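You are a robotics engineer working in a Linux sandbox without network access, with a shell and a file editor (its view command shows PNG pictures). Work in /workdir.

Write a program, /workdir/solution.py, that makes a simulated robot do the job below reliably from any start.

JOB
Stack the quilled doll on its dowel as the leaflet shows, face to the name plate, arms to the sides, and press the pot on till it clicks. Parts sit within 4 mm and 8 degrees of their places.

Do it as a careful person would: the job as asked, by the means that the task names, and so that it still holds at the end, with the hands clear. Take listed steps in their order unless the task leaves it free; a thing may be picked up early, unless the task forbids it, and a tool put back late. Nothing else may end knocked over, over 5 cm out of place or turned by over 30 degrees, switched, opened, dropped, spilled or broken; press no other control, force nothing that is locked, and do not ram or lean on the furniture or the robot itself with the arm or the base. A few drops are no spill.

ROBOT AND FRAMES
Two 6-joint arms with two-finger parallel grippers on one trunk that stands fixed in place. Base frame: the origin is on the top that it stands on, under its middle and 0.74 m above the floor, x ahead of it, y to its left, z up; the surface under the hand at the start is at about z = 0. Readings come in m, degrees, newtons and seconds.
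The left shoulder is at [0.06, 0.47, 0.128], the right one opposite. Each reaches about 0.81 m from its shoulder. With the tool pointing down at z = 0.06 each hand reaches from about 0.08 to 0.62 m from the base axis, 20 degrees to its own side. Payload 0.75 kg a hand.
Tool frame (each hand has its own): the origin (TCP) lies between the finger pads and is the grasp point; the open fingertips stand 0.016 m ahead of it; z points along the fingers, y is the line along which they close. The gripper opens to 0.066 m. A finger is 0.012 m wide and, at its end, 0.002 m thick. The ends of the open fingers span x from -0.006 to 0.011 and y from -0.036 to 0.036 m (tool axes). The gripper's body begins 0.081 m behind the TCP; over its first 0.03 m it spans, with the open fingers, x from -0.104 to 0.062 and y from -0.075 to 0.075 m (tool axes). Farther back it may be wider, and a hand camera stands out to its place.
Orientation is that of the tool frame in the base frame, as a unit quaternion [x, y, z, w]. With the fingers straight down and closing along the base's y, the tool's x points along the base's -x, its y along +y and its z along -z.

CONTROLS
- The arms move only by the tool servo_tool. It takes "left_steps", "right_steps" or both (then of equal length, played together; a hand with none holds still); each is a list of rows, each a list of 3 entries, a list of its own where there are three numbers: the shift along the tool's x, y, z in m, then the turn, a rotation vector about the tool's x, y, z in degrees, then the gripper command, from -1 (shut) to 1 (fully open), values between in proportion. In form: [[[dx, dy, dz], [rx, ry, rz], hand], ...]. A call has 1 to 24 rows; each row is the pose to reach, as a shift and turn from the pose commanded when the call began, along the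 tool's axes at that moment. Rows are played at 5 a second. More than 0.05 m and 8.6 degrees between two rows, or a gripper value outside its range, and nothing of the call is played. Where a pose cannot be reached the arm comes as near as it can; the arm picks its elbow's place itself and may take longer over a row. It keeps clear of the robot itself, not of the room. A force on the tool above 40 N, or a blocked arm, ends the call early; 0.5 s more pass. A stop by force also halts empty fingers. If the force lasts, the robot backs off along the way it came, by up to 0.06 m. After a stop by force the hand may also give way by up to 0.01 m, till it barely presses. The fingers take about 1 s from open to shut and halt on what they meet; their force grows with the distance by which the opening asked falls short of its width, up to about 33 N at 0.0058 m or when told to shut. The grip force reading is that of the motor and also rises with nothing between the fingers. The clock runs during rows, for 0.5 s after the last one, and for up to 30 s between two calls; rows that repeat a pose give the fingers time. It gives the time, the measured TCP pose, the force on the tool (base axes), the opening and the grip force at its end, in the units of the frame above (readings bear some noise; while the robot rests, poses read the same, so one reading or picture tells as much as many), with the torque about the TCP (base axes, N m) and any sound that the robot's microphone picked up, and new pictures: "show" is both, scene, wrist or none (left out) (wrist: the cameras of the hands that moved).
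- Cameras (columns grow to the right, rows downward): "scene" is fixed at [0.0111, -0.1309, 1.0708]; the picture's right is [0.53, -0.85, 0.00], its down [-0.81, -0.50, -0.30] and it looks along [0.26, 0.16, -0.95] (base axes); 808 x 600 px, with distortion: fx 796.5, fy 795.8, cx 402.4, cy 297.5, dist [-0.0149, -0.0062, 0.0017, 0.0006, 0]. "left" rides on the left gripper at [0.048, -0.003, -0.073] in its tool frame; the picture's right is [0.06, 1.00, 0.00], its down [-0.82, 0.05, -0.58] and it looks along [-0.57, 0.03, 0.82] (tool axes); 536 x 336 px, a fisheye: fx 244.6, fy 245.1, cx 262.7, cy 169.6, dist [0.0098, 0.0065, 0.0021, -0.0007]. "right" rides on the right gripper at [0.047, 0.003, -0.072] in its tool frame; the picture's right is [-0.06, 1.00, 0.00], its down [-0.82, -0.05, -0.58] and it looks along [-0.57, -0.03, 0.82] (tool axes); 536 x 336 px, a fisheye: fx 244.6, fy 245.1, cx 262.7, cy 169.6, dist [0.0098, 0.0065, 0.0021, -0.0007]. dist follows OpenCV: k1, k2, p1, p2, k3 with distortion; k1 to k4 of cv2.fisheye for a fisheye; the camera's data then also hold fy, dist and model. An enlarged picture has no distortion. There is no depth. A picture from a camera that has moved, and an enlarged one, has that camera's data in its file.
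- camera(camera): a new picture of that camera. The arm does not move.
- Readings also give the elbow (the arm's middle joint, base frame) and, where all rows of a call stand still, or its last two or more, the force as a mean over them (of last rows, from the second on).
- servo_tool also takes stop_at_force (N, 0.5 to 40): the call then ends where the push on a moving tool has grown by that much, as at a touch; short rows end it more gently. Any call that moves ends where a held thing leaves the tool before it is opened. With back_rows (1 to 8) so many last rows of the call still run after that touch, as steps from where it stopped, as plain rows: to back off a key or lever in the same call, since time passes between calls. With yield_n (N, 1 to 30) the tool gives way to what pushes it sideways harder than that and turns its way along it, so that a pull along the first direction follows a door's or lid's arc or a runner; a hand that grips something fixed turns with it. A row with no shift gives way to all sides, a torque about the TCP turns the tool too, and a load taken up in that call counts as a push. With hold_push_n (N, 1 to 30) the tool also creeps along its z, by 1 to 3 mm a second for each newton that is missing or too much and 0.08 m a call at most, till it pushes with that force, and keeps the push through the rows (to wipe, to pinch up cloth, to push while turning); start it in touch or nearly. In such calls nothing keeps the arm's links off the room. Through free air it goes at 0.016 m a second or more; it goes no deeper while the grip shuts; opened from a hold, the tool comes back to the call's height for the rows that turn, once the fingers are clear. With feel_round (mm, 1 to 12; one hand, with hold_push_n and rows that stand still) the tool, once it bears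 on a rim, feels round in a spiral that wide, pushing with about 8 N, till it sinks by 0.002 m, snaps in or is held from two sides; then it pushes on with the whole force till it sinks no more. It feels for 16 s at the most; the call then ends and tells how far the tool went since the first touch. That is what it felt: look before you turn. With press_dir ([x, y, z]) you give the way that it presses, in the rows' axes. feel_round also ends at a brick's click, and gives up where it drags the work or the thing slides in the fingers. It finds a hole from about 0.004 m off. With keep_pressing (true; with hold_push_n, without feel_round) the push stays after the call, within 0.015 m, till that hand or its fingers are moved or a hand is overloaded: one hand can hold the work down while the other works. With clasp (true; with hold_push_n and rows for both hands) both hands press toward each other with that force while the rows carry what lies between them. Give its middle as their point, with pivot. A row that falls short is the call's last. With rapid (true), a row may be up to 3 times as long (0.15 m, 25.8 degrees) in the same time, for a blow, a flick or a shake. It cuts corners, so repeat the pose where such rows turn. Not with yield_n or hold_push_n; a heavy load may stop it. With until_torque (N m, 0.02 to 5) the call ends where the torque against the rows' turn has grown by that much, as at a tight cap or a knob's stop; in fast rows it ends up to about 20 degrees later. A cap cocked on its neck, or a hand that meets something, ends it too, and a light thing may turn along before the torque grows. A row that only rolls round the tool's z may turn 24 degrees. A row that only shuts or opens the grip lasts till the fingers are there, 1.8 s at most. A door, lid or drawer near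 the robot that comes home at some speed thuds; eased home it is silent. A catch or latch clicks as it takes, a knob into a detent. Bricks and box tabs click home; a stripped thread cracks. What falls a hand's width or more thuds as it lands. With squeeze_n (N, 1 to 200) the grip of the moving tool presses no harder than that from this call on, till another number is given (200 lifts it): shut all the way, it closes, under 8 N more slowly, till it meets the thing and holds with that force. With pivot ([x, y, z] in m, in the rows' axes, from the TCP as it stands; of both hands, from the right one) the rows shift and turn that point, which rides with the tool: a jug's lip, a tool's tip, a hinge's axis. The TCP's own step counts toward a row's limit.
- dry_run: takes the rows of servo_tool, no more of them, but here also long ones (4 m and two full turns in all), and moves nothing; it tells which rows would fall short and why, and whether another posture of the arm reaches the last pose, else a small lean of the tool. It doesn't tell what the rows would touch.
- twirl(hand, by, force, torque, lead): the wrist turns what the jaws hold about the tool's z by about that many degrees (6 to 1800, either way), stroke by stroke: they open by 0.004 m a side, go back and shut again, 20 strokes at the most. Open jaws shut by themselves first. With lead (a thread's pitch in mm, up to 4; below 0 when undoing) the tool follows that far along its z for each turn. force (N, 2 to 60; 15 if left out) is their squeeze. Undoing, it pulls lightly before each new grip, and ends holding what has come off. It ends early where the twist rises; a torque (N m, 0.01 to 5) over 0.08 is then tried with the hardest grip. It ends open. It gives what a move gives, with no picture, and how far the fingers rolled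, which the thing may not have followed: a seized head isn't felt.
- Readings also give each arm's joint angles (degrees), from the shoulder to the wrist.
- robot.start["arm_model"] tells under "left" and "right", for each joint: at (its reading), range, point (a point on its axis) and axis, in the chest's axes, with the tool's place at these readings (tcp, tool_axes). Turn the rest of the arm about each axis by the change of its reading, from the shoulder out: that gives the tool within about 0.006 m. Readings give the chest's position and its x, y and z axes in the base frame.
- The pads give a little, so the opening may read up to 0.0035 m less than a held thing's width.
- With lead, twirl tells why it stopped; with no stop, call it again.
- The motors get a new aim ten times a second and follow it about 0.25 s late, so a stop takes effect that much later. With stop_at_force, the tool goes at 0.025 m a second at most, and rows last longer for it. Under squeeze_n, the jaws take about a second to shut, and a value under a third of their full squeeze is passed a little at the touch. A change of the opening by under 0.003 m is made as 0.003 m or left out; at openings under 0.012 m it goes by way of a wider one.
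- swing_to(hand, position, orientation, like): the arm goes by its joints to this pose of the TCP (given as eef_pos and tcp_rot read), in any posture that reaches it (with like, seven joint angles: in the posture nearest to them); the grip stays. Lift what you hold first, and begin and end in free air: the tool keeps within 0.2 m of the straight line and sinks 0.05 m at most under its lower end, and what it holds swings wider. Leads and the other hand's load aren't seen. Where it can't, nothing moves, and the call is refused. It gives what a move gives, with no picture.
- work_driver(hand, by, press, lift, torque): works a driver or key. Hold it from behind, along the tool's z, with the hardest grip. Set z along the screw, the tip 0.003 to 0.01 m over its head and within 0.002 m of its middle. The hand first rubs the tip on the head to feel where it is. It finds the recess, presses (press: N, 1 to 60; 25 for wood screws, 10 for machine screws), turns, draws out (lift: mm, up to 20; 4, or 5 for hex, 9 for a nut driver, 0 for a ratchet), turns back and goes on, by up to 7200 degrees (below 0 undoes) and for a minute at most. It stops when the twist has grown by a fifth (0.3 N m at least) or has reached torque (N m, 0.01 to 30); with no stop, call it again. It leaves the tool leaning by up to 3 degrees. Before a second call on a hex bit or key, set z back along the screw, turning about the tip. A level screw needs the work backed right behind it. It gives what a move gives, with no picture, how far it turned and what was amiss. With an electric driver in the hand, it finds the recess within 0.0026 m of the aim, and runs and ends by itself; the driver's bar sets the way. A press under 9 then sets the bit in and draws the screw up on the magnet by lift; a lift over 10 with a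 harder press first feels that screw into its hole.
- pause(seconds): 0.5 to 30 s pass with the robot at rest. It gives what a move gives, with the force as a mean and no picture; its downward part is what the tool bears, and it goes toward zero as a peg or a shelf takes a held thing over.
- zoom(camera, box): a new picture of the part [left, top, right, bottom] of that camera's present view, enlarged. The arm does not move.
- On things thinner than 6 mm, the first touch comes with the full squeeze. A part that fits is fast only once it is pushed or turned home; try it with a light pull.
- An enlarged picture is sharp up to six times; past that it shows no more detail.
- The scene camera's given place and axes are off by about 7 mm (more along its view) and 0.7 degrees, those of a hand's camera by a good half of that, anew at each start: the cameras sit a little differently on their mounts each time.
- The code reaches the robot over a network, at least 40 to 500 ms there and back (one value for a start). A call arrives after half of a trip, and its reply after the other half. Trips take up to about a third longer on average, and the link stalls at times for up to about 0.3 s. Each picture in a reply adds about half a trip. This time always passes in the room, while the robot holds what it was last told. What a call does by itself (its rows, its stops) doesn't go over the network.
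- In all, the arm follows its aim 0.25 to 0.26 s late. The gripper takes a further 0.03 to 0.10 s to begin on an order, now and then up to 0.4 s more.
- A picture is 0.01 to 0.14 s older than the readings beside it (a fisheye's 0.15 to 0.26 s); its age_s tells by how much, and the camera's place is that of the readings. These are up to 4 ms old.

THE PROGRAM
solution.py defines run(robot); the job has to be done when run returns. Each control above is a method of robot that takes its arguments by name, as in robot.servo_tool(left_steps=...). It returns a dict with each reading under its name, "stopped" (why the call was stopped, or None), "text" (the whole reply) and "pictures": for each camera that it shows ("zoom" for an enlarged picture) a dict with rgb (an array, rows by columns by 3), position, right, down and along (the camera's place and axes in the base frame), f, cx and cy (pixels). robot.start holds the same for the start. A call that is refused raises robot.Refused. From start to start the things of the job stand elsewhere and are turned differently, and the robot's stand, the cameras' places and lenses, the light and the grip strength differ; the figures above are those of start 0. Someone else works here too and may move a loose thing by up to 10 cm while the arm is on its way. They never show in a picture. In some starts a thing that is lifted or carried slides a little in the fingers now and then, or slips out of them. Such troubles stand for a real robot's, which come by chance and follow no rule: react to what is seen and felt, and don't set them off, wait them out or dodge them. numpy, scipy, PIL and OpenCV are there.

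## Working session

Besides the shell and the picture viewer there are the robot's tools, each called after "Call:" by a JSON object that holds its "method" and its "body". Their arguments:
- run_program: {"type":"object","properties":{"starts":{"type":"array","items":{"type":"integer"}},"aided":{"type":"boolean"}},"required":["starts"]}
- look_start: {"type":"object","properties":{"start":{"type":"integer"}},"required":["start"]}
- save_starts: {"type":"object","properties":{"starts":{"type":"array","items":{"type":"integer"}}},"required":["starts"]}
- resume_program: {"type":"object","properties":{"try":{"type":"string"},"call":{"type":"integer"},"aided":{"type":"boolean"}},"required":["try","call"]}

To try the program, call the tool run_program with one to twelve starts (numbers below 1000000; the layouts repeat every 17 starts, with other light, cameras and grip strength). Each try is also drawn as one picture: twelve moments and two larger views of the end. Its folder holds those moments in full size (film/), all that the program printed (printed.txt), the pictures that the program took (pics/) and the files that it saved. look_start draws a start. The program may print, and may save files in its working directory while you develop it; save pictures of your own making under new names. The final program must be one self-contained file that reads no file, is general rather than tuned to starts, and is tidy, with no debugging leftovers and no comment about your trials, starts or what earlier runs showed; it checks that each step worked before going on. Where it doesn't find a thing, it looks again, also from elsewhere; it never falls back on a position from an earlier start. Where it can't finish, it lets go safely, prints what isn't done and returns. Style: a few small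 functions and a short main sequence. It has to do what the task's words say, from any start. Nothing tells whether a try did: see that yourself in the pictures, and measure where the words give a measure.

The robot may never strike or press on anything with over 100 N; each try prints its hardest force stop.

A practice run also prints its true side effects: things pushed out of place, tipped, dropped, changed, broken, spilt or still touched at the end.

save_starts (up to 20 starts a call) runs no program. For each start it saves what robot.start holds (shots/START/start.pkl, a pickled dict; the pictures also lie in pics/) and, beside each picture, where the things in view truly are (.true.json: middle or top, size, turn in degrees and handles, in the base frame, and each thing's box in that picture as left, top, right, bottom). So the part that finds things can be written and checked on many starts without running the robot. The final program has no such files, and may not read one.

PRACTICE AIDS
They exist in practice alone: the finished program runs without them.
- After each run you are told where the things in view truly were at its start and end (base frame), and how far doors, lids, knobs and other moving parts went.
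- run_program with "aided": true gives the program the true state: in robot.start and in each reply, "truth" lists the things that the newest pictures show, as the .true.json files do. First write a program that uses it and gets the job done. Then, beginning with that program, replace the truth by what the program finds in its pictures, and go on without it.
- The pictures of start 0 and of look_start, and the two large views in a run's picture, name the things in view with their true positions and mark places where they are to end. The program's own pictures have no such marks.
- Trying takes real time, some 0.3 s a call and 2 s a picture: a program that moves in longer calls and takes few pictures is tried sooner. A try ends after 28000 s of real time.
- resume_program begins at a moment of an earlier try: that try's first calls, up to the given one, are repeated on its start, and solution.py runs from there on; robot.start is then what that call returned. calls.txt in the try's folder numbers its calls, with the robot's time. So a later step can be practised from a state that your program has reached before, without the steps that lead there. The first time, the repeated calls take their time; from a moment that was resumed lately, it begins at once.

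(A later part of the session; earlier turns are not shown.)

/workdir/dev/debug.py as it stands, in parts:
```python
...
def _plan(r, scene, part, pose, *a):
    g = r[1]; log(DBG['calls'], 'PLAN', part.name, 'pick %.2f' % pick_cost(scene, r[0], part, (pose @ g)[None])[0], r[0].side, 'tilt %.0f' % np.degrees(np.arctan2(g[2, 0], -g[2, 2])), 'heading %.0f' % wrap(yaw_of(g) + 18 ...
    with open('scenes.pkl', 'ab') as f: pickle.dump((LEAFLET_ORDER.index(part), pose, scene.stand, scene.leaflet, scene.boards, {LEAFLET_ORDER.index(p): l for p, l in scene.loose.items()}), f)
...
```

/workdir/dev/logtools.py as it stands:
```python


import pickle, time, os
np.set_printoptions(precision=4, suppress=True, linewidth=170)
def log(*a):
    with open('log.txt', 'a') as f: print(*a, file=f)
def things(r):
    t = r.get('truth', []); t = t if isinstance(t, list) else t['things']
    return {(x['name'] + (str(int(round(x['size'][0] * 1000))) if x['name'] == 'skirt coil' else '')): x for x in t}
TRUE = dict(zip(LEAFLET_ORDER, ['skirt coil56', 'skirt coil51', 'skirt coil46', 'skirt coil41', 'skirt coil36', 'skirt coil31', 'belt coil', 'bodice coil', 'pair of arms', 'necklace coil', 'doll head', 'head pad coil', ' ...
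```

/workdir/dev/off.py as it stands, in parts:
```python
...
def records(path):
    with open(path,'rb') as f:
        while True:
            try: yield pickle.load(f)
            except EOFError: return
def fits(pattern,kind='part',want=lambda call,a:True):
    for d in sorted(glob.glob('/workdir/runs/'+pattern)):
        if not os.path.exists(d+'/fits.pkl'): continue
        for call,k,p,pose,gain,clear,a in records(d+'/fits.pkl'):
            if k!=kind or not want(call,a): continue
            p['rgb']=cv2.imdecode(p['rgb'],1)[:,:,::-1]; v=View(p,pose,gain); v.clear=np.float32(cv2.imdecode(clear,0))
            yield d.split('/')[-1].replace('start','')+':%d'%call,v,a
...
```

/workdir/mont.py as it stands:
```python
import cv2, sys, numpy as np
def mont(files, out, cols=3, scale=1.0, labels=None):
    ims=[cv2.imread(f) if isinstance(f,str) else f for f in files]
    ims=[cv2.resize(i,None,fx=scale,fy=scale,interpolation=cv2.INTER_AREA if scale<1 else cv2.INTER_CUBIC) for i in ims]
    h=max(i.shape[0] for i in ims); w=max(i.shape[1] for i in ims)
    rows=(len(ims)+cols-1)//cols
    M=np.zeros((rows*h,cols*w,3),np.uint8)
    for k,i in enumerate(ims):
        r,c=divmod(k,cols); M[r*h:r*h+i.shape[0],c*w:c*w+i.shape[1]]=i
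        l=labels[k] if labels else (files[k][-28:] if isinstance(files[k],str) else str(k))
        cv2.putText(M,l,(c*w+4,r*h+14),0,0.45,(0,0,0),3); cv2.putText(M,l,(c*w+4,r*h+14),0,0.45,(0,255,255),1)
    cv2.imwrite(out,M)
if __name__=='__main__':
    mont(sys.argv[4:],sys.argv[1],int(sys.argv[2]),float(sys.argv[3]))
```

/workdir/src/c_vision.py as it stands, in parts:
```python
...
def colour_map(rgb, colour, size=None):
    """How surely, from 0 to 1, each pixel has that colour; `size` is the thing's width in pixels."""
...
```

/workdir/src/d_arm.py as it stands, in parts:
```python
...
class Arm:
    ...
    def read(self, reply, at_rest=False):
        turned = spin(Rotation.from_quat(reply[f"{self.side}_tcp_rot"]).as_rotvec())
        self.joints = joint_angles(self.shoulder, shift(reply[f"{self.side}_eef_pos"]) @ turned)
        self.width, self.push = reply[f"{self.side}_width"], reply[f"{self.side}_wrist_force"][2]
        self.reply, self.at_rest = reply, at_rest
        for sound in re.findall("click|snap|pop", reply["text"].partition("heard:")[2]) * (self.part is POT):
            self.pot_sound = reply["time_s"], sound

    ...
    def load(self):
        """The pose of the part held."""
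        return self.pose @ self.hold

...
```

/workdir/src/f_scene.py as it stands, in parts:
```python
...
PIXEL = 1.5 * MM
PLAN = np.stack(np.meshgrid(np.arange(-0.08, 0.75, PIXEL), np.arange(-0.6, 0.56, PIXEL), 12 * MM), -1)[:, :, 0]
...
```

```bash
cd /workdir && cat dev/off.py lg.sh seg.sh; ./lg.sh 026_start108 '!!|examine|orange' 170 | head -40
```

```text
import sys,glob; sys.path[:0]=['/workdir']
exec(compile(''.join(open(f).read() for f in sorted(glob.glob('/workdir/src/*.py'))+['/workdir/dev/logtools.py']),'all','exec'))
from mont import mont
class Fake: pass
def load_survey(run):
    d=f'/workdir/runs/{run}/'
    if not os.path.exists(d+'survey.pkl'):
        L=pickle.load(open(d+'log.pkl','rb')); out={'start':L[0][1]}; TH={}
        for t,r in L:
            if isinstance(r,dict): TH.update(things(r))
        out['start']['truth']=list(TH.values())
        for s in('left','right'): out[s]=[r['pictures']['zoom'] for t,r in L if t=='survey'+s]
        pickle.dump(out,open(d+'survey.pkl','wb'))
    out=pickle.load(open(d+'survey.pkl','rb')); r=Fake(); r.start=out['start']
    return {Arm(r,s):out[s] for s in('left','right')},things(r.start)
def bgr(rgb): return np.clip(np.nan_to_num(rgb)[:,:,::-1]*255,0,255).astype(np.uint8).copy()
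def calibrated(run,verbose=False):
    shots,TH=load_survey(run); out=pickle.load(open(f'/workdir/runs/{run}/survey.pkl','rb')); f=f'/workdir/runs/{run}/cal.pkl'
    for a in shots: a.gain=TABLE_RGB/table_colour(np.array([a.view_of(p).colours_at(NEAR_TABLE) for p in shots[a]]))*a.gain
    if verbose or not os.path.exists(f):
        calibrate({a:[a.view_of(p) for p in shots[a]+out.get(a.side+'cork',[])] for a in shots},{a:[a.view_of(p) for p in out.get(a.side+'tips',shots[a])] for a in shots})
        pickle.dump([(a.offsets,a.mount) for a in shots],open(f,'wb'))
    for a,c in zip(shots,pickle.load(open(f,'rb'))): a.offsets,a.mount=c
    return list(shots),[a.view_of(p) for a in shots for p in shots[a]],TH

def records(path):
    with open(path,'rb') as f:
        while True:
            try: yield pickle.load(f)
            except EOFError: return
def fits(pattern,kind='part',want=lambda call,a:True):
    for d in sorted(glob.glob('/workdir/runs/'+pattern)):
        if not os.path.exists(d+'/fits.pkl'): continue
        for call,k,p,pose,gain,clear,a in records(d+'/fits.pkl'):
            if k!=kind or not want(call,a): continue
            p['rgb']=cv2.imdecode(p['rgb'],1)[:,:,::-1]; v=View(p,pose,gain); v.clear=np.float32(cv2.imdecode(clear,0))
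            yield d.split('/')[-1].replace('start','')+':%d'%call,v,a
def fmt(T): return '(%.1f %.1f %.1f) t%.1f y%.1f' % (*(origin(T) * 1000), tilt_of(T), yaw_of(T))
def drawn(view,shape,T,size=536,crop=True,label='',gamma=1):
    uv=view.project(transform(T,shape.outline(origin(inverse(T)@view.pose))[0]))
    c=(uv.max(0)+uv.min(0))/2 if crop else np.array([268,268]); h=np.ptp(uv,axis=0).max()*.62 if crop else 268; k=size/2/h
    im=cv2.warpAffine(bgr((view.rgb*(0.6+0.4*view.clear[...,None]))**gamma),np.array([[k,0,size/2-k*c[0]],[0,k,size/2-k*c[1]]]),(size,size),flags=cv2.INTER_CUBIC)
    for u in (uv-c)*k+size/2: cv2.circle(im,tuple(np.int32(np.clip(u,-999,9999)*16)),14,(0,255,0),-1,cv2.LINE_AA,4)
    cv2.putText(im,label,(2,size-6),0,.45,(0,0,0),3); cv2.putText(im,label,(2,size-6),0,.45,(0,255,255),1)
    return im
def scene_at(run,n):
    st=pickle.load(open('/workdir/runs/%s/state_%02d.pkl'%(run,n),'rb')); arms=[object.__new__(Arm) for _ in 'lr']
    for a,d in zip(arms,st['arms']): a.pot_sound=0,''; vars(a).update(d)
    scene=Scene(arms); vars(scene).update(st['rest']); scene.stacked=LEAFLET_ORDER[:st['n']]; scene.loose={LEAFLET_ORDER[i]:l for i,l in st['loose'].items()}
    return scene
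#!/bin/sh
# lg.sh run pattern
grep -E "$2" /workdir/runs/$1/log.txt | cut -c1-${3:-165}
#!/bin/sh
# seg.sh RUN from to [exclude regex] [width]: log lines between two call numbers
awk -v a=$2 -v b=$3 '$1+0>0{c=$1+0} c>=a&&c<=b' /workdir/runs/$1/log.txt | grep -vE "TEXT ..stops so far[^']*'.$" | grep -vE "${4:- line }" | cut -c1-${5:-150}
84 map leaflet (321.5 113.4 0.0) t0.0 y4.0 stand (119.5 -18.0 0.0) t0.0 y171.0 {'red': [[233, 331]], 'yellow': [[125, 89]], 'teal': [[256, 41]], 'orange': [[197, -229]], 
87   examine (198.5 -221.0 20.0) t0.7 y-0.0 share 0.73 fit [1.62] [ 203 -219   24] t0 y177
91   examine (158.8 -358.2 5.4) t0.4 y-0.0 share 0.79 fit [1.68] [ 163 -356    5] t0 y-61
94   examine (267.5 -88.2 15.4) t39.1 y42.1 share 0.69 fit [1.55] [269 -87  13] t42 y41
99   examine (267.2 -85.9 15.0) t41.1 y41.1 share 0.68 fit [1.4] [269 -87  13] t42 y41
104   examine (279.8 -159.5 11.2) t10.4 y-0.1 share 0.83 fit [1.67] [ 283 -156   13] t0 y177
108   examine (394.0 -283.2 2.9) t1.4 y8.6 share 0.67 fit [1.54] [ 398 -281   18] t0 y-171
112 !! locate the bodice is not in view [1.08, 1.57, 1.18]
114 !! locate the bodice is not in view [1.19]
118   examine (152.8 -264.6 24.2) t0.7 y-0.0 share 0.80 fit [1.69] [ 157 -262   18] t0 y-100
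121   examine (140.4 -130.7 13.8) t0.5 y-0.0 share 0.82 fit [1.7, 1.06, 1.72] [ 144 -128   13] t0 y101
127   examine (153.4 310.8 6.0) t0.2 y-0.0 share 0.72 fit [1.61] [156 313   5] t0 y-146
131   examine (160.2 215.5 13.9) t0.2 y0.0 share 0.81 fit [1.71] [163 218  13] t0 y-143
136 !! locate the orange skirt coil is not in view [0.76]
141 !! locate the orange skirt coil is not in view [0.57]
142 !! examine the orange skirt coil cannot be found 
147   examine (255.8 43.5 9.3) t12.9 y1.1 share 0.79 fit [1.65] [259  46   9] t11 y-37
150   examine (126.6 91.2 12.9) t0.5 y0.0 share 0.77 fit [1.66] [130  93  13] t0 y-82
153   examine (233.4 333.8 5.6) t0.1 y0.0 share 0.76 fit [1.66] [236 337   5] t0 y-70
207 !! take_hold the left hand is held back 
212 !! locate the yellow skirt coil is not in view [0.52]
!! NOT SEATED yellow skirt coil ([6.0, 104.5, -26.4], 0.0) t=521
215   examine (125.7 91.2 13.0) t0.1 y-0.0 share 0.75 fit [1.65] [130  93  13] t0 y-82
221 !! take_hold the left hand is held back 
228 !! locate the yellow skirt coil is not in view [1.58]
!! NOT SEATED yellow skirt coil ([3.1, 106.4, -26.2], 0.0) t=567
232   examine (126.5 91.2 12.9) t0.3 y-0.0 share 0.77 fit [1.67] [130  93  13] t0 y-82
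240 !! take_hold the left hand is held back 
247 !! locate the yellow skirt coil is not in view [1.25]
!! NOT SEATED yellow skirt coil ([1.8, 105.3, -27.0], 0.0) t=637
252   examine (126.0 90.8 13.4) t0.2 y-0.0 share 0.78 fit [1.68] [130  93  13] t0 y-82
259 !! take_hold the left hand is held back 
264 !! locate the yellow skirt coil is not in view [0.39]
!! NOT SEATED yellow skirt coil ([5.4, 104.8, -26.4], 0.0) t=687
269   examine (127.4 91.2 13.3) t0.6 y-0.0 share 0.62 fit [1.51] [130  93  13] t0 y-82
277 !! take_hold the left hand is held back 
284 !! locate the yellow skirt coil is not in view [0.5]
!! NOT SEATED yellow skirt coil ([3.8, 104.1, -26.3], 0.0) t=755
288   examine (127.3 90.8 13.5) t0.7 y-0.0 share 0.62 fit [1.51] [130  93  13] t0 y-82
297 !! take_hold the left hand is held back 
```

```bash
cd /workdir && ls runs/026_start108 | head -30; ls runs/026_start108/pics | wc -l; grep -n "def \|^Scene\.\|^Arm\." dev/debug.py | head -60; cat dev/t35.py
```

```text
calls.txt
film
film.png
fits.pkl
log.txt
o_0084_plan.jpg
o_0087_examine_pot.jpg
o_0091_examine_head_pad.jpg
o_0094_examine_head.jpg
o_0099_examine_head.jpg
o_0104_examine_necklace.jpg
o_0108_examine_pair_of_arms.jpg
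o_0112_FAIL_bodice.jpg
o_0114_FAIL_bodice.jpg
o_0118_examine_bodice.jpg
o_0121_examine_belt.jpg
o_0127_examine_pink_skirt_coil.jpg
o_0131_examine_purple_skirt_coil.jpg
o_0136_FAIL_orange_skirt_coil.jpg
o_0141_FAIL_orange_skirt_coil.jpg
o_0147_examine_teal_skirt_coil.jpg
o_0150_examine_yellow_skirt_coil.jpg
o_0153_examine_red_skirt_coil.jpg
o_0158_stand.jpg
o_0164_approach_red_skirt_coil.jpg
o_0171_measure_hold_red_skirt_coil.jpg
o_0176_stand.jpg
o_0177_measure_hold_red_skirt_coil.jpg
o_0181_measure_hold_red_skirt_coil.jpg
o_0188_measure_hold_red_skirt_coil.jpg
228
5:def bgr(rgb): return np.clip(np.nan_to_num(rgb)[:, :, ::-1] * 255, 0, 255).astype(np.uint8).copy()
6:def fmt(T): return '(%.1f %.1f %.1f) t%.1f y%.1f' % (*(origin(T) * 1000), tilt_of(T), yaw_of(T))
7:def tru(name):
9:def overlay(view, shape, T, tag):
14:def keepfit(kind, view, *a):
17:def hook(name, after=None, owner=None):
20:    def g(*a, **k):
30:def caller(): return [f.name for f in traceback.extract_stack() if f.name not in ('g', '_loc', 'identify', 'caller')][-1]
31:def _loc(r, view, part, guess, *a, **k):
34:def _fit(r, scene, view): DBG['stand'] = (view, StandOutline(scene.stacked, origin(inverse(r[0]) @ view.pose)), *r); DBG['fit'] = [round(float(r[1].mean()), 2), fmt(r[0])]
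35:def _stand(r, scene, arm, *a):
37:def _map(r, scene, views):
40:def _cal(r, views, *a):
42:def _plan(r, scene, part, pose, *a):
45:def _line(r, arm, pose, *a, **k):
52:def dump_state(scene):
57:def add_part(scene, part): dump_state(scene); _add(scene, part)
58:def resumed(robot):
64:def run(robot):
66:        def __getattr__(s, name):
69:            def g(**k):
exec(open('/workdir/dev/off.py').read())
import collections
K=int(sys.argv[1]); cnt=collections.Counter(); EN={'measure_hold':.9,'approach':1.1,'is_seated':1.1}
for n,v,a in fits('02[03]_*','part',lambda c,a:c%2==K and (a[2] is None or c%6<2 or a[0] in(3,))):
    part=LEAFLET_ORDER[a[0]]
    try: T=locate(v,part,a[1],EN.get(a[4],2))
    except Setback: T=None
    tr=a[3] and (a[3]['centre'],a[3]['tilt'])
    if (T is None)!=(a[2] is None): print(n,part.name,a[4],'old',a[2] is not None and fmt(a[2]),'new',T is not None and fmt(T),tr)
    elif T is not None and (apart(T,a[2])>.0015 or difference(part,T,a[2])>4): print(n,part.name,a[4],'DIFF',fmt(a[2]),fmt(T),tr)
    cnt[T is not None]+=1
print(cnt)
```

```bash
cd /workdir && cat src/c_vision.py
```

```text
# ---------------------------------------------------------------- vision

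TABLE_RGB = np.array([0.56, 0.62, 0.59])  # pictures are balanced so that the table has this colour
COLOURS = {  # hue, its tolerance, least and most saturation
    "red": (1, 8, 0.42, 1), "yellow": (58, 15, 0.4, 1), "teal": (165, 14, 0.34, 1),
    "orange": (29, 11, 0.56, 1), "purple": (271, 20, 0.24, 1), "pink": (324, 22, 0.14, 0.6),
    "green": (103, 18, 0.32, 1), "blue": (215, 14, 0.34, 1), "gold": (48, 11, 0.34, 1),
    "clay": (15, 7, 0.54, 1), "skin": (26, 12, 0.3, 1), "cork": (33, 7, 0.36, 0.58),
    "wood": (12, 16, 0.1, 0.53), "brass": (50, 12, 0.33, 1), "pale": (0, 360, -1, 0.5)}
CONVINCING = {HEAD: 1.2, ARMS: 1.28}  # fits that identify these parts; plainer shapes need more
FINGER = np.array([(-3.6, 0, 16), (6.2, 0, 16), (-3.6, 2, 16), (6.2, 2, 16),
                   (-21, 3, -40), (29, 3, -40), (29, 28, -40), (29, 60, -50), (-35, 5, -75), (-35, 60, -75)]) * MM


def colour_map(rgb, colour, size=None):
    """How surely, from 0 to 1, each pixel has that colour; `size` is the thing's width in pixels."""
    hue, saturation, value = cv2.split(cv2.cvtColor(rgb, cv2.COLOR_RGB2HSV))
    warmth = rgb[..., 0] / (rgb[..., 1] + 1e-6)
    if colour in COLOURS:
        middle, tolerance, least, most = COLOURS[colour]
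        if colour == "orange":  # cork in the shade comes close to it
            least += 0.25 * np.clip(0.6 - value, 0, 0.3)
        margins = [(tolerance - abs(wrap(hue - middle))) / 3, (saturation - least) / 0.06,
                   (most + 0.03 - saturation) / 0.06, (value - 0.14) / 0.04]
    elif colour == "hair":
        margins = [(0.52 - value / surroundings(value, size, 75)) / 0.1, (0.4 - saturation) / 0.1,
                   np.maximum(warmth - 0.95, 0.12 - value) / 0.03]
    elif colour == "dark":
        margins = [(0.7 - value / surroundings(value, size)) / 0.3]
    else:
        margins = [(value / surroundings(value, size) - 1.15) / 0.1, (0.16 - saturation) / 0.06,
                   (warmth - 0.93) / 0.02]
    return np.clip(0.5 + np.min(margins, axis=0), 0, 1).astype(np.float32)


def surroundings(value, size, percentile=50):
    """Brightness around each pixel."""
    small = cv2.resize(value, None, fx=6 / size, fy=6 / size, interpolation=cv2.INTER_AREA)
    return cv2.resize(percentile_filter(small, percentile, 13), value.shape[::-1]) + 0.001


def sample(image, uv, outside=np.nan):
    u, v = np.float32(uv[..., 0]), np.float32(uv[..., 1])
    return cv2.remap(image, u, v, cv2.INTER_LINEAR, borderMode=cv2.BORDER_CONSTANT, borderValue=(outside,) * 4)


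def camera_pose(picture):
    T = shift(picture["position"])
    T[:3, :3] = np.column_stack([picture["right"], picture["down"], picture["along"]])
    return shift(origin(T)) @ spin(rotvec_of(T))


def table_colour(pixels):
    """The colour of the table, given pixels in which it is the commonest pale thing."""
    pixels = pixels.reshape(-1, 3).astype(float)
    pale = pixels[pixels.max(1) < 1.35 * pixels.min(1)]
    return np.median(pale[pale[:, 1] > 0.6 * np.percentile(pale[:, 1], 70)], axis=0)


class View:
    """An undistorted picture with its camera's pose."""

    def __init__(self, picture, pose, gain):
        self.picture, self.gain, self.pose, self.eye = picture, gain.copy(), pose, origin(pose)
        self.f, self.centre = picture["f"], np.array([picture["cx"], picture["cy"]])
        self.clear = np.ones(picture["rgb"].shape[:2], np.float32)

    def balanced(self):
        return cv2.GaussianBlur(np.float32(self.picture["rgb"] * self.gain), (0, 0), 0.8)

    @cached_property
    def shades(self):
        return np.sqrt(self.balanced())

    @cached_property
    def rgb(self):
        red, green, blue = cv2.split(self.balanced())
        burnt_out = red > 250 * self.gain[0]
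        return cv2.merge([np.where(burnt_out, np.maximum(red + (red - blue) / 8, green), red), green, blue])

    def project(self, points):
        local = (points - self.eye) @ self.pose[:3, :3]
        return self.centre + self.f * local[..., :2] / np.maximum(local[..., 2:], MM)

    def own_rays(self, uv):
        return unit(np.insert((uv - self.centre) / self.f, 2, 1, axis=-1))

    def rays(self, uv):
        return rotate(self.pose, self.own_rays(uv))

    def on_level(self, uv, height):
        """The points at this height that show in these pixels."""
        rays = self.rays(uv)
        return self.eye + rays * (height - self.eye[2]) / np.minimum(rays[..., 2:], -0.01)

    def pixels_per_metre(self, point):
        return self.f / max((point - self.eye) @ self.pose[:3, 2], 0.02)

    def hide(self, points):
        """Disregard what lies behind the hull of these points."""
        ahead = points[(points - self.eye) @ self.pose[:3, 2] > 5 * MM]
        if len(ahead):
            hull = cv2.convexHull(np.int32(self.project(ahead)))
            cv2.fillConvexPoly(self.clear, hull, 0)
            cv2.polylines(self.clear, [hull], True, 0, int(3 + self.f / 100))

    def colours_at(self, points):
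        """What the view shows at these points; not a number where it does not show them."""
        return sample(np.where(self.clear[..., None] > 0, self.rgb, np.float32(np.nan)), self.project(points))


def edge_offsets(view, uv, normals, reach):
    """How far along each normal the likeliest edge lies; its contrast; whether it is in sight."""
    steps = np.arange(-reach - 2, reach + 3.0)
    line = uv[:, None] + normals[:, None] * steps[:, None]
    shades = sample(view.shades, line, 0)
    slope = np.linalg.norm(shades[:, 2:] - shades[:, :-2], axis=2)
    before, here, after = slope[:, :-2], slope[:, 1:-1], slope[:, 2:]
    clear = sample(view.clear, line, 0) > 0.99
    peaks = here * (here >= before) * (here >= after) * clear[:, :-4] * clear[:, 4:]
    best = np.arange(len(uv)), np.argmax(peaks * np.exp(-(steps[2:-2] / reach) ** 2), axis=1)
    finer = 0.5 * (before - after)[best] / np.minimum((before - 2 * here + after)[best], -1e-9)
    return best[1] - reach + np.clip(finer, -1, 1), peaks[best], clear[:, reach + 2]


def fit_edges(view, shape, pose, reaches, expected=None, firmness=(1, 1, 1, 3, 3, 3)):
    """Move a pose till the shape's outline lies on the picture's edges: (pose, how well each point fits).

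    `firmness` ties it to the expected pose, in pixels for each metre and radian of departure.
    """
    expected, tie = pose if expected is None else expected, np.square(firmness, dtype=float)
    for reach in reaches:
        points, tangents = shape.outline(origin(inverse(pose) @ view.pose))
        if not len(points):
            return expected, np.zeros(1)
        points = transform(pose, points)
        uv = view.project(points)
        normals = unit(view.project(points + 1e-5 * rotate(pose, tangents)) - uv)[:, ::-1] * [1, -1]
        offset, contrast, seen = edge_offsets(view, uv, normals, reach)
        slopes = np.stack([((view.project(points + 1e-6 * e) - uv) * normals).sum(1) for e in np.eye(3)], 1) / 1e-6
        J = np.c_[slopes, np.cross(points - origin(pose), slopes)]
        back = np.r_[origin(expected) - origin(pose), rotvec_of(expected @ inverse(pose))]
        step = np.zeros(6)
        for spread in np.linspace(reach, 0.3 * reach, 4):
            weight = np.minimum(contrast / 0.04, 1) ** 2 * seen / (1 + ((offset - J @ step) / spread) ** 2) ** 2
            step = np.linalg.solve(J.T * weight @ J + np.diag(tie), J.T @ (weight * offset) + tie * back)
        pose = moved_to(spin(step[3:]) @ pose, origin(pose) + step[:3])
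    fits = np.minimum(contrast / 0.025, 1) ** 2 * np.exp(-((offset - J @ step) / 1.3) ** 2)
    return pose, np.pad(fits[seen], (0, max(len(seen) // 3 + 1 - seen.sum(), 0)))


class Patch:
    """The patch of a part's colour nearest to where the part is expected in a view."""

    def __init__(self, view, part, near):
        self.view, self.part, self.distance = view, part, np.linalg.norm(near - view.eye)
        self.noise, size = np.random.default_rng(0), 2 * part.radius * view.pixels_per_metre(near)
        expected = view.project(near)
        sure = {colour: colour_map(view.rgb, colour, size) for colour in set(part.paint)}
        mask = np.uint8(cv2.GaussianBlur(sure[part.colour] * view.clear, (0, 0), size / 50) > 0.5)
        labels = cv2.connectedComponents(cv2.dilate(mask, np.ones((int(size / 12) + 1,) * 2)))[1] * mask
        patches = [(np.argwhere(labels == i).mean(0)[::-1], area) for i, area in enumerate(np.bincount(labels.ravel()))
                   if i and 0.05 < area / size ** 2 < 2.2] or [(expected, size ** 2)]
        self.centre, self.area = min(patches, key=lambda patch: np.linalg.norm(patch[0] - expected) - patch[1] ** 0.5)
        self.reward = {colour: np.minimum(2 * sure[colour] - 1, 1 if colour == part.colour else 0.1) * view.clear
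                       for colour in sure}

    def cover(self, poses):
        """Pixels of the part's surface points in each pose, the area that each covers, and how well it is lit."""
        points, normals = transform(poses, self.part.points), rotate(poses, self.part.normals)
        sight = self.view.eye - points
        depth = -sight @ self.view.pose[:3, 2]
        area = np.maximum((normals * sight).sum(-1), 0) * (self.part.spacing * self.view.f) ** 2 / depth ** 3
        area *= ~self.part.screened[np.argmax(origin(inverse(poses) @ self.view.pose) @ DIRECTIONS.T, axis=1)]
        return self.view.project(points), area, np.clip(normals[..., 2] + 0.25, 0.25, 1)

    def centred(self, turns, lit_only=False):
        """Poses with these rotations in which the part, or its lit side, lies over the patch."""
        poses = moved_to(turns, self.view.eye + self.distance * self.view.rays(self.centre))
        uv, area, lit = self.cover(poses)
        area = area * (self.part.paint == self.part.colour) * (lit > 0.5 * lit_only) + 1e-9
        middle = (uv * area[..., None]).sum(1) / area.sum(1)[:, None]
        return moved_to(turns, self.view.eye + self.distance * self.view.rays(2 * self.centre - middle))

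    def match(self, poses):
        """About 1 for a pose that explains the patch exactly; a wrong colour counts less in the shade."""
        uv, area, lit = self.cover(poses)
        reward = np.zeros(area.shape)
        for colour in self.reward:
            reward[:, self.part.paint == colour] = sample(self.reward[colour], uv[:, self.part.paint == colour], 0)
        elsewhere = area[:, self.part.paint != self.part.colour].sum(1)
        return (np.maximum(reward, -lit) * area).sum(1) / (self.area + 0.1 * elsewhere)

    def jiggled(self, pose, scale, count):
        moves = rotate(self.view.pose, self.noise.normal(size=(count, 3)) * [0.6 * MM, 0.6 * MM, 4 * MM] * scale)
        return moved_to(spin(self.noise.normal(size=(count, 3)) * 0.1 * scale) @ pose, origin(pose) + moves)

    def polish(self, pose):
        for scale in np.geomspace(1, 0.25, 6):
            tries = self.jiggled(pose, scale, 80)
            best = tries[np.argsort(-self.match(tries))[:8]]
            pose = moved_to(spin(rotvec_of(best @ inverse(pose)).mean(0)) @ pose, origin(best).mean(0))
        return pose


def difference(part, a, b):
    """Degrees between two poses of a part, leaving out the turns that make no difference."""
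    between = inverse(a) @ b
    tilt = abs(wrap(tilt_of(between), 180)) if part.two_sided else tilt_of(between)
    return np.maximum(tilt, abs(wrap(yaw_of(between), part.period))) if part.period else tilt


def likeliest_poses(patch, count):
    """The best of all ways that the part could lie, no two of them alike."""
    turns = spin(Rotation.random(2400 if patch.part.period else 400, 0).as_rotvec())
    batches = [patch.centred(batch) for batch in turns.reshape(-1, 200, 4, 4)]
    poses, chosen = np.vstack(batches)[np.argsort(-np.hstack([patch.match(batch) for batch in batches]))], []
    while len(chosen) < count:
        chosen.append(poses[0])
        poses = poses[difference(patch.part, poses[0], poses) > 20]
    return chosen


def turned_like(part, pose, other):
    """Of the poses in which the part looks the same, the one nearest to another pose."""
    if part.two_sided and pose[:3, 2] @ other[:3, 2] < 0:
        pose = pose @ turn("x", 180)
    off = yaw_of(inverse(pose) @ other)
    return pose @ turn("z", off - wrap(off, part.period) if part.period else off)


def facing(patch, pose, guess):
    """The head's ball fits however it is turned: find the turn that its face and bun bear out."""
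    starts = pose @ turn("x", [[0], [180]]) @ turn("z", range(0, 360, 8))
    poses, fits = zip(*(fit_edges(patch.view, HEAD, start, (6, 3)) for start in np.vstack(starts)))
    poses, evidence = np.array(poses), np.array([(fit - 0.3).sum() for fit in fits])
    surprise = np.minimum(difference(HEAD, guess, poses) / 10, 4) + tilt_of(inverse(guess) @ poses) / 20
    return poses[np.argmax(evidence + 100 * patch.match(poses) - surprise)]


def ranked_fits(view, part, guess):
    """Poses that the part may have near the guess, best first, each with how well it fits (up to 2)."""
    patch = Patch(view, part, origin(guess))

    def fitted(start, first_reaches=(12, 8)):
        pose, _ = fit_edges(view, part, start, first_reaches, firmness=(1, 1, 1, 60, 60, 60))
        pose, fits = fit_edges(view, part, pose, (5, 4, 3, 3, 2, 2))
        surprise = min(difference(part, guess, pose) / 20 + apart(guess, pose) / 0.02, 1)
        sunk = max(-3 * MM - transform(pose, part.points)[:, 2].min(), 0)
        forearms_hidden = part is ARMS and pose[:3, 2] @ unit(origin(pose) - view.eye) > 0.8
        doubt = surprise / 25 + 30 * sunk + 0.15 * forearms_hidden
        return fits.mean() + np.clip(patch.match(pose[None])[0], 0.7 - surprise, 0.9) - doubt, pose

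    found = [fitted(T) for T in (guess, *patch.centred(guess[None]), *patch.centred(guess[None], lit_only=True))]
    if max(fit for fit, _ in found) < 1.6:
        sideways = rotate(view.pose, grid([-20, 0, 20], [-20, 0, 20], [0])) / view.pixels_per_metre(origin(guess))
        found += [fitted(T) for T in (*shift(sideways) @ guess, *map(patch.polish, likeliest_poses(patch, 5)))]
    if part is ARMS:
        found += [fitted(T) for T in max(found, key=lambda entry: entry[0])[1] @ turn("y", range(15, 360, 15))]
    for _ in range(6):
        found.sort(key=lambda entry: -entry[0])
        if 0.9 < found[0][0] < 1.55:
            found += [fitted(T) for _, pose in found[:4] for T in patch.jiggled(pose, 1.2, 2)]
    found.sort(key=lambda entry: -entry[0])
    if part is HEAD and found[0][0] > 0.9:
        fit, pose = fitted(facing(patch, found[0][1], guess), [3])
        if fit > found[0][0] - 0.12 * (difference(HEAD, found[0][1], pose) > 10):
            found.insert(0, (fit, pose))
    return found


def locate(view, part, guess, enough=2):
    """The pose of a part near the guess, however it is turned; a poorer fit is `enough` if it is as guessed."""
    for fit, pose in ranked_fits(view, part, guess):
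        as_guessed = difference(part, guess, pose) < 15 and apart(guess, pose) < 9 * MM
        if fit > CONVINCING.get(part, 1.38) and apart(guess, pose) < 0.035 or as_guessed and fit > enough:
            return turned_like(part, pose, guess)
    raise Setback(f"the {part.name} is not in view")


def blue_part_at(view, pose):
    """Tell the bodice from the pair of arms, whose middle looks much like it."""
    as_bodice, as_arms = (ranked_fits(view, part, pose)[0][0] for part in (BODICE, ARMS))
    return BODICE if as_bodice > as_arms + 0.25 else ARMS
```

View /workdir/runs/026_start108/o_0084_plan.jpg

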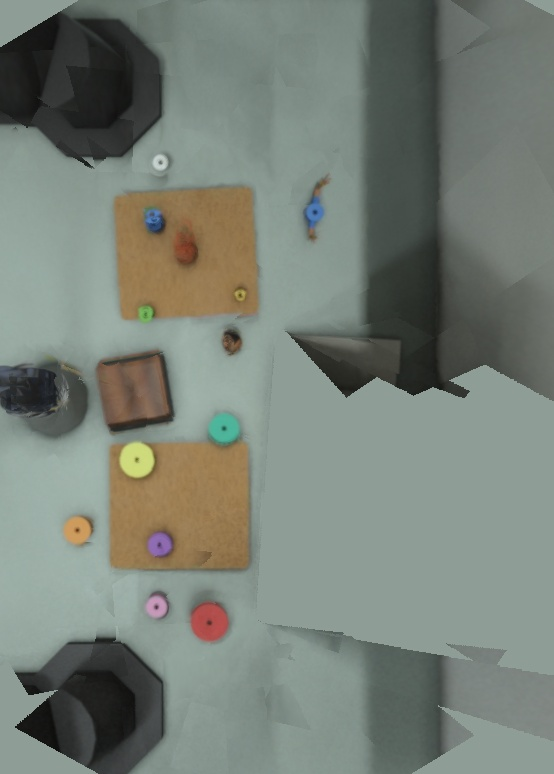

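```bash
cd /workdir && cat dev/debug.py | cut -c1-260; ls dev
```

```text
import traceback
DBG = {'t0': time.time(), 'TH': {}, 'calls': 0, 'scene': None, 'ims': [], 'fits': []}
def bgr(rgb): return np.clip(np.nan_to_num(rgb)[:, :, ::-1] * 255, 0, 255).astype(np.uint8).copy()
def fmt(T): return '(%.1f %.1f %.1f) t%.1f y%.1f' % (*(origin(T) * 1000), tilt_of(T), yaw_of(T))
def tru(name):
    t = DBG['TH'].get(name); return '' if not t else '%s t%s y%.0f' % (np.round(np.array(t['centre']) * 1000).astype(int), t['tilt'], wrap(t['yaw'] - 90))
def overlay(view, shape, T, tag):
    im = bgr(view.rgb * (0.7 + 0.3 * view.clear[..., None]) + 0.12 * (1 - view.clear[..., None]) * [1, 0, 0])
    if T is not None:
        for u in view.project(transform(T, shape.outline(origin(inverse(T) @ view.pose))[0])): cv2.circle(im, tuple(np.int32(np.clip(u, -999, 9999) * 16)), 16, (0, 255, 0), -1, cv2.LINE_AA, 4)
    cv2.imwrite('o_%04d_%s.jpg' % (DBG['calls'], tag.replace(' ', '_')), im)
def keepfit(kind, view, *a):
    p = dict(view.picture); p['rgb'] = cv2.imencode('.jpg', p['rgb'][:, :, ::-1], [1, 96, cv2.IMWRITE_JPEG_SAMPLING_FACTOR, cv2.IMWRITE_JPEG_SAMPLING_FACTOR_444])[1]
    with open('fits.pkl', 'ab') as f: pickle.dump((DBG['calls'], kind, p, view.pose, (view.shades ** 2).mean((0, 1), dtype=float) / view.picture['rgb'].mean((0, 1)), cv2.imencode('.png', np.uint8(view.clear))[1], a), f)
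def hook(name, after=None, owner=None):
    f = getattr(owner, name) if owner else globals().get(name)
    if f is None: return
    def g(*a, **k):
        try: r = f(*a, **k)
        except Setback as e:
            if not getattr(e, 'told', 0): log(DBG['calls'], '!!', name, e, DBG.pop('fit', '')); e.told = 1
            if name == 'sight_stand': overlay(*DBG['stand'][:3], 'FAIL stand'); keepfit('stand', a[1], len(a[0].stacked), a[0].stand, None)
            if name == 'locate': overlay(a[0], None, None, 'FAIL ' + a[1].name); keepfit('part', a[0], LEAFLET_ORDER.index(a[1]), a[2], None, DBG['TH'].get(TRUE[a[1]]), caller())
            raise
        if after: after(r, *a, **k)
        return r
    setattr(owner, name, g) if owner else globals().__setitem__(name, g)
def caller(): return [f.name for f in traceback.extract_stack() if f.name not in ('g', '_loc', 'identify', 'caller')][-1]
def _loc(r, view, part, guess, *a, **k):
    who = caller(); keepfit('part', view, LEAFLET_ORDER.index(part), guess, r, DBG['TH'].get(TRUE[part]), who)
    overlay(view, part, r, who + ' ' + part.name); log(DBG['calls'], ' ', who, fmt(r), 'share %.2f fit %s' % (fit_edges(view, part, r, (2,))[1].mean(), DBG.pop('fit', '')), tru(TRUE[part]))
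def _fit(r, scene, view): DBG['stand'] = (view, StandOutline(scene.stacked, origin(inverse(r[0]) @ view.pose)), *r); DBG['fit'] = [round(float(r[1].mean()), 2), fmt(r[0])]
def _stand(r, scene, arm, *a):
    view, shape, T, share = DBG['stand']; DBG.pop('fit'); overlay(view, shape, T, 'stand'); keepfit('stand', view, len(scene.stacked), T); log(DBG['calls'], '  stand', fmt(scene.stand), 'tilt %.1f share %.2f' % (tilt_of(T), share.mean()), tru('doll stand'))
def _map(r, scene, views):
    DBG['scene'] = scene; cv2.imwrite('o_%04d_plan.jpg' % DBG['calls'], bgr(plan_view(views)))
    log(DBG['calls'], 'map leaflet', fmt(scene.leaflet), 'stand', fmt(scene.stand), {p.colour: [(origin(T)[:2] * 1000).astype(int).tolist() for T in l] for p, l in scene.loose.items()})
def _cal(r, views, *a):
    for arm in views: log('cal', arm.offsets.round(1), (origin(inverse(arm.stated_mount) @ arm.mount) * 1000).round(1), (origin(arm.tool) * 1000).round(1))
def _plan(r, scene, part, pose, *a):
    g = r[1]; log(DBG['calls'], 'PLAN', part.name, 'pick %.2f' % pick_cost(scene, r[0], part, (pose @ g)[None])[0], r[0].side, 'tilt %.0f' % np.degrees(np.arctan2(g[2, 0], -g[2, 2])), 'heading %.0f' % wrap(yaw_of(g) + 180), r[0].joints_for(pose @ g).round())
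    with open('scenes.pkl', 'ab') as f: pickle.dump((LEAFLET_ORDER.index(part), pose, scene.stand, scene.leaflet, scene.boards, {LEAFLET_ORDER.index(p): l for p, l in scene.loose.items()}), f)
def _line(r, arm, pose, *a, **k):
    if VERBOSE: log(DBG['calls'], '     line z%.1f err' % (origin(pose)[2] * 1000), ((origin(arm.pose) - origin(pose)) * 1000).round(1), 'F', arm.reply[arm.side + '_wrist_force'], arm.width)
hook('locate', _loc); hook('fit_stand', _fit); hook('sight_stand', _stand); hook('map', _map, Scene); hook('calibrate', _cal); hook('plan_grip', _plan); hook('line', _line, Arm)
hook('measure_hold', lambda r, arm: log('      hold', (origin(arm.hold) * 1000).round(1), 'axis', np.degrees(np.arcsin(arm.hold[:2, 2])).round(1), 'w', arm.width, arm.reply[arm.side + '_gripper_force']))
hook('ranked_fits', lambda r, *a: DBG.setdefault('fit', []).append(round(float(r[0][0]), 2))); hook('enter_tip', lambda r, sc, arm: sc.is_threaded(arm.part, arm.load) or log('!! MISSED TIP', fmt(inverse(sc.stand) @ arm.load))); hook("is_seated", lambda r, sc, 
for _n in ('find_stand', 'free_hands', 'examine', 'take_hold', 'find_part', 'guide_down', 'let_go', 'thread_on', 'find_name_plate', 'travel', 'go_and_face', 'set_down', 'add_part', 'check_seated', 'press_home'): hook(_n)
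VERBOSE = True; MAXCALLS = 1300; RESUME = None
def dump_state(scene):
    st = dict(arms=[{k: v for k, v in vars(a).items() if k not in ('robot', 'reply')} for a in scene.arms], n=len(scene.stacked), loose={LEAFLET_ORDER.index(p): l for p, l in scene.loose.items()}, rest={k: getattr(scene, k) for k in ('leaflet', 'boards', 'stan
    for a in st['arms']: a['lens'] = {k: v for k, v in a['lens'].items() if k != 'rgb'}
    pickle.dump(st, open('state_%02d.pkl' % len(scene.stacked), 'wb')); log(DBG['calls'], 'STATE', len(scene.stacked))
_add = add_part
def add_part(scene, part): dump_state(scene); _add(scene, part)
def resumed(robot):
    st = pickle.loads(RESUME); arms = [object.__new__(Arm) for _ in 'lr']
    for a, d in zip(arms, st['arms']): a.pot_sound = 0, ''; vars(a).update(d); a.robot = robot; a.read(robot.start)
    scene = DBG['scene'] = Scene(arms); vars(scene).update(st['rest']); scene.stacked = LEAFLET_ORDER[:st['n']]; scene.loose = {LEAFLET_ORDER[i]: l for i, l in st['loose'].items()}
    DBG['calls'] = st['calls']; build_doll(scene); go_home(scene)
_run = run
def run(robot):
    class Spy:
        def __getattr__(s, name):
            f = getattr(robot, name)
            if name in ('start', 'Refused'): return f
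            def g(**k):
                if DBG['calls'] > MAXCALLS: raise KeyboardInterrupt
                r = f(**k); DBG['calls'] += 1; new = things(r); held = [TRUE[a.part] for a in DBG['scene'].arms if a.part] if DBG['scene'] else []
                for n, x in new.items():
                    o = DBG['TH'].get(n)
                    if o and n not in held and np.linalg.norm(np.subtract(x['centre'], o['centre'])) > 0.0025: log(DBG['calls'], '## MOVED', n, o['centre'], x['centre'], x['tilt'])
                    if o and n not in held and n in ('doll stand', 'pair of arms', 'doll head') and x['centre'][2] > 0.08 and abs(wrap(x['yaw'] - o['yaw'])) > 0.5: log(DBG['calls'], '## TURNED', n, o['yaw'], x['yaw'])
                DBG['TH'].update(new)
                extra = [l for l in r['text'].split('\n') if not l.startswith(('left_', 'right_', 'time_s', 'chest', 'head pan', 'stops so far')) and 'joints allow' not in l and name != 'zoom']
                if extra: log(DBG['calls'], '   TEXT', extra)
                return r
            return g
    DBG['TH'].update(things(robot.start)); t = time.time()
    try: (resumed if RESUME else _run)(Spy())
    except (Exception, KeyboardInterrupt): log(traceback.format_exc()[-1500:]); print('EXC')
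    import resource; log('real time %.0f cpu %.0f mem %d' % (time.time() - t, time.process_time(), resource.getrusage(0).ru_maxrss / 1000))
an3.py
an4.py
an5.py
an6.py
an7.py
an8.py
an9.py
base.py
debug.py
e1.py
e2.py
e3.py
e4.py
e5.py
e6.py
ed.py
final_v1.py
fit0.py
logtools.py
off.py
st.py
t1.py
t10.py
t11.py
t12.py
t13.py
t14.py
t15.py
t16.py
t17.py
t18.py
t19.py
t2.py
t20.py
t21.py
t22.py
t23.py
t24.py
t3.py
t30.py
t31.py
t32.py
t33.py
t34.py
t35.py
t36.py
t4.py
t5.py
t6.py
t7.py
t8.py
t9.py
```

```bash
cd /workdir && cat > dev/t37.py <<'E'
exec(open('/workdir/dev/off.py').read())
import re as _re
rows=[]
for f in sorted(glob.glob('runs/*/o_*_plan.jpg')):
    run=f.split('/')[1]
    if int(f.split('o_')[1][:4])>110: continue
    lg=open(f'runs/{run}/log.txt').read()
    rgb=np.float32(cv2.imread(f)[:,:,::-1]/255)
    if rgb.shape[:2]!=PLAN.shape[:2]: continue
    hsv=cv2.cvtColor(np.ascontiguousarray(rgb),cv2.COLOR_RGB2HSV)
    st=int(run.split('start')[1].split('_')[0])%17
    import json
    tj=glob.glob(f'shots/{st}/pics/*.true.json')+glob.glob(f'shots/{st}/*.true.json')
    pos=None
    for t in tj:
        J=json.load(open(t)); J=J if isinstance(J,list) else J.get('things',J)
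        for x in J:
            if 'orange' in str(x.get('name','')): pos=x
    if pos is None: print(run,'no truth'); continue
    c=pos.get('centre') or pos.get('middle')
    u,v=int((c[0]+.08)/PIXEL),int((c[1]+.6)/PIXEL)
    o=np.median(hsv[v-7:v+8,u-7:u+8].reshape(-1,3),0)
    ck=colour_map(np.ascontiguousarray(rgb),'cork')>.5
    k=np.median(hsv[ck],0); k99=np.percentile(hsv[ck][:,1],99)
    print(run,o.round(2),k.round(2),round(k99,2))
E
python dev/t37.py 2>&1 | tail -70
```

```text
014_start13 no truth
015_start1 no truth
015_start13 no truth
015_start5 no truth
015_start9 no truth
016_start1 no truth
016_start13 no truth
016_start5 no truth
016_start9 no truth
017_start0 no truth
017_start1 no truth
017_start12 no truth
017_start13 no truth
017_start16 no truth
017_start6 no truth
017_start9 no truth
019_start10 no truth
019_start11 no truth
019_start14 no truth
019_start15 no truth
019_start2 no truth
019_start3 no truth
019_start7 no truth
019_start8 no truth
020_start17 no truth
020_start23 no truth
020_start25 no truth
020_start27 no truth
020_start31 no truth
020_start32 no truth
020_start4 no truth
020_start5 no truth
023_start22 no truth
023_start28 no truth
023_start31 no truth
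023_start40 no truth
023_start48 no truth
023_start65 no truth
026_start108 no truth
026_start114 no truth
```

```bash
cd /workdir && cat dev/logtools.py | cut -c1-240; ls runs; ./lg.sh 026_start114 'map leaflet' 700
```

```text
import pickle, time, os
np.set_printoptions(precision=4, suppress=True, linewidth=170)
def log(*a):
    with open('log.txt', 'a') as f: print(*a, file=f)
def things(r):
    t = r.get('truth', []); t = t if isinstance(t, list) else t['things']
    return {(x['name'] + (str(int(round(x['size'][0] * 1000))) if x['name'] == 'skirt coil' else '')): x for x in t}
TRUE = dict(zip(LEAFLET_ORDER, ['skirt coil56', 'skirt coil51', 'skirt coil46', 'skirt coil41', 'skirt coil36', 'skirt coil31', 'belt coil', 'bodice coil', 'pair of arms', 'necklace coil', 'doll head', 'head pad coil', 'water pot']))
002_start1
003_start2
004_start5
005_start13
006_start13
006_start7
007_start0
007_start14
008_start12
008_start6
009_start12
010_start13
011_start12
011_start13
012_start6
013_start12
013_start16
013_start2
014_start13
015_start1
015_start13
015_start5
015_start9
016_start1
016_start13
016_start5
016_start9
017_start0
017_start1
017_start12
017_start13
017_start14
017_start16
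017_start6
017_start9
018_start13
019_start10
019_start11
019_start14
019_start15
019_start2
019_start3
019_start7
019_start8
020_start17
020_start23
020_start25
020_start27
020_start31
020_start32
020_start4
020_start5
023_start22
023_start28
023_start31
023_start40
023_start48
023_start65
024_start100
024_start101
024_start102
024_start103
024_start104
024_start105
024_start106
024_start107
025_start108
025_start109
025_start110
025_start111
025_start112
025_start113
025_start114
025_start116
026_start108
026_start114
84 map leaflet (395.0 108.0 0.0) t0.0 y-0.0 stand (187.0 -42.0 0.0) t0.0 y177.0 {'red': [[65, 166]], 'yellow': [[133, 65]], 'teal': [[263, 313]], 'orange': [[68, 275]], 'purple': [[308, -72]], 'pink': [[304, 115]], 'green': [[206, -168]], 'blue': [[341, -316], [329, -135]], 'gold': [[127, -352], [125, 52], [122, 77]], 'hair': [[352, -6], [326, -121], [536, -112]], 'white': [[439, -163]], 'clay': [[238, -214]]}
```

```bash
cd /workdir && cat > dev/t37.py <<'E'
exec(open('/workdir/dev/off.py').read())
pos={}
for f in sorted(glob.glob('runs/0[12]*/fits.pkl')):
    st=int(f.split('/')[1].split('start')[1])%17
    if st in pos: continue
    for call,k,p,pose,gain,clear,a in records(f):
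        if call>200: break
        if k=='part' and a[0]==3 and a[3]: pos[st]=a[3]['centre']; break
for f in sorted(glob.glob('runs/*/o_*_plan.jpg')):
    run=f.split('/')[1]
    if int(f.split('/o_')[1][:4])>110: continue
    rgb=np.ascontiguousarray(np.float32(cv2.imread(f)[:,:,::-1]/255))
    st=int(run.split('start')[1])%17
    if rgb.shape[:2]!=PLAN.shape[:2] or st not in pos: continue
    hsv=cv2.cvtColor(rgb,cv2.COLOR_RGB2HSV); c=pos[st]
    u,v=int((c[0]+.08)/PIXEL),int((c[1]+.6)/PIXEL)
    o=np.median(hsv[v-7:v+8,u-7:u+8].reshape(-1,3),0)
    ck=colour_map(rgb,'cork')>.5
    print(run,o.round(2),np.median(hsv[ck],0).round(2),round(float(np.percentile(hsv[ck][:,1],99)),2))
E
python dev/t37.py 2>&1 | tail -50
```

```text
Traceback (most recent call last):
  File "/workdir/dev/t37.py", line 8, in <module>
    if k=='part' and a[0]==3 and a[3]: pos[st]=a[3]['centre']; break
                                 ~^^^
IndexError: tuple index out of range
```

```bash
cd /workdir && sed -i "s/a\[0\]==3 and a\[3\]/a[0]==3 and len(a)>3 and a[3]/" dev/t37.py && python dev/t37.py 2>&1 | tail -50
```

```text
014_start13 [30.65  0.63  0.84] [33.56  0.48  0.56] 0.55
015_start1 [27.66  0.67  0.78] [33.24  0.48  0.58] 0.54
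015_start13 [27.38  0.66  0.9 ] [33.7   0.48  0.56] 0.55
015_start5 [27.31  0.67  0.85] [32.96  0.47  0.58] 0.54
015_start9 [28.    0.67  0.91] [32.73  0.48  0.58] 0.55
016_start1 [27.14  0.67  0.77] [32.96  0.48  0.57] 0.54
016_start13 [28.57  0.64  0.87] [33.53  0.48  0.57] 0.54
016_start5 [27.69  0.66  0.83] [32.96  0.47  0.57] 0.54
016_start9 [28.06  0.67  0.92] [32.73  0.48  0.58] 0.55
017_start0 [29.28  0.64  0.84] [33.7   0.48  0.56] 0.54
017_start1 [27.14  0.67  0.77] [32.96  0.48  0.58] 0.54
017_start12 [28.14  0.66  0.87] [33.24  0.48  0.58] 0.53
017_start13 [28.85  0.64  0.87] [33.56  0.48  0.57] 0.55
017_start16 [28.57  0.66  0.85] [33.53  0.48  0.56] 0.55
017_start6 [29.82  0.64  0.94] [33.53  0.48  0.6 ] 0.55
017_start9 [28.21  0.67  0.92] [32.96  0.48  0.58] 0.55
019_start10 [28.14  0.65  0.89] [32.96  0.48  0.57] 0.53
019_start11 [32.07  0.57  0.79] [34.78  0.46  0.57] 0.55
019_start14 [28.94  0.65  0.89] [33.7   0.48  0.59] 0.53
019_start15 [30.28  0.6   0.73] [34.78  0.46  0.57] 0.57
019_start2 [28.85  0.6   0.83] [34.15  0.47  0.56] 0.57
019_start3 [30.    0.62  0.82] [33.7   0.49  0.57] 0.55
019_start7 [29.1   0.67  0.89] [32.96  0.49  0.56] 0.54
019_start8 [31.24  0.57  0.8 ] [34.93  0.47  0.58] 0.56
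020_start17 [30.    0.64  0.84] [33.53  0.48  0.57] 0.53
020_start23 [27.9   0.65  0.91] [33.7   0.48  0.6 ] 0.54
020_start25 [28.14  0.65  0.88] [32.96  0.47  0.58] 0.53
020_start27 [28.57  0.66  0.87] [33.24  0.49  0.58] 0.54
020_start31 [29.15  0.62  0.86] [34.78  0.46  0.6 ] 0.53
020_start32 [30.    0.64  0.78] [34.15  0.47  0.56] 0.54
020_start4 [27.9   0.67  0.9 ] [32.96  0.48  0.57] 0.54
020_start5 [27.69  0.66  0.84] [32.96  0.47  0.58] 0.54
023_start22 [27.86  0.67  0.83] [32.73  0.49  0.56] 0.55
023_start28 [28.99  0.66  0.86] [33.24  0.48  0.57] 0.53
023_start31 [29.22  0.62  0.86] [34.78  0.46  0.6 ] 0.54
023_start40 [30.    0.61  0.87] [34.78  0.47  0.6 ] 0.55
023_start48 [28.46  0.67  0.91] [32.96  0.49  0.59] 0.54
023_start65 [28.53  0.64  0.88] [33.95  0.47  0.6 ] 0.53
026_start108 [32.97  0.54  0.8 ] [35.24  0.47  0.59] 0.54
026_start114 [29.13  0.62  0.84] [33.95  0.47  0.58] 0.53
```

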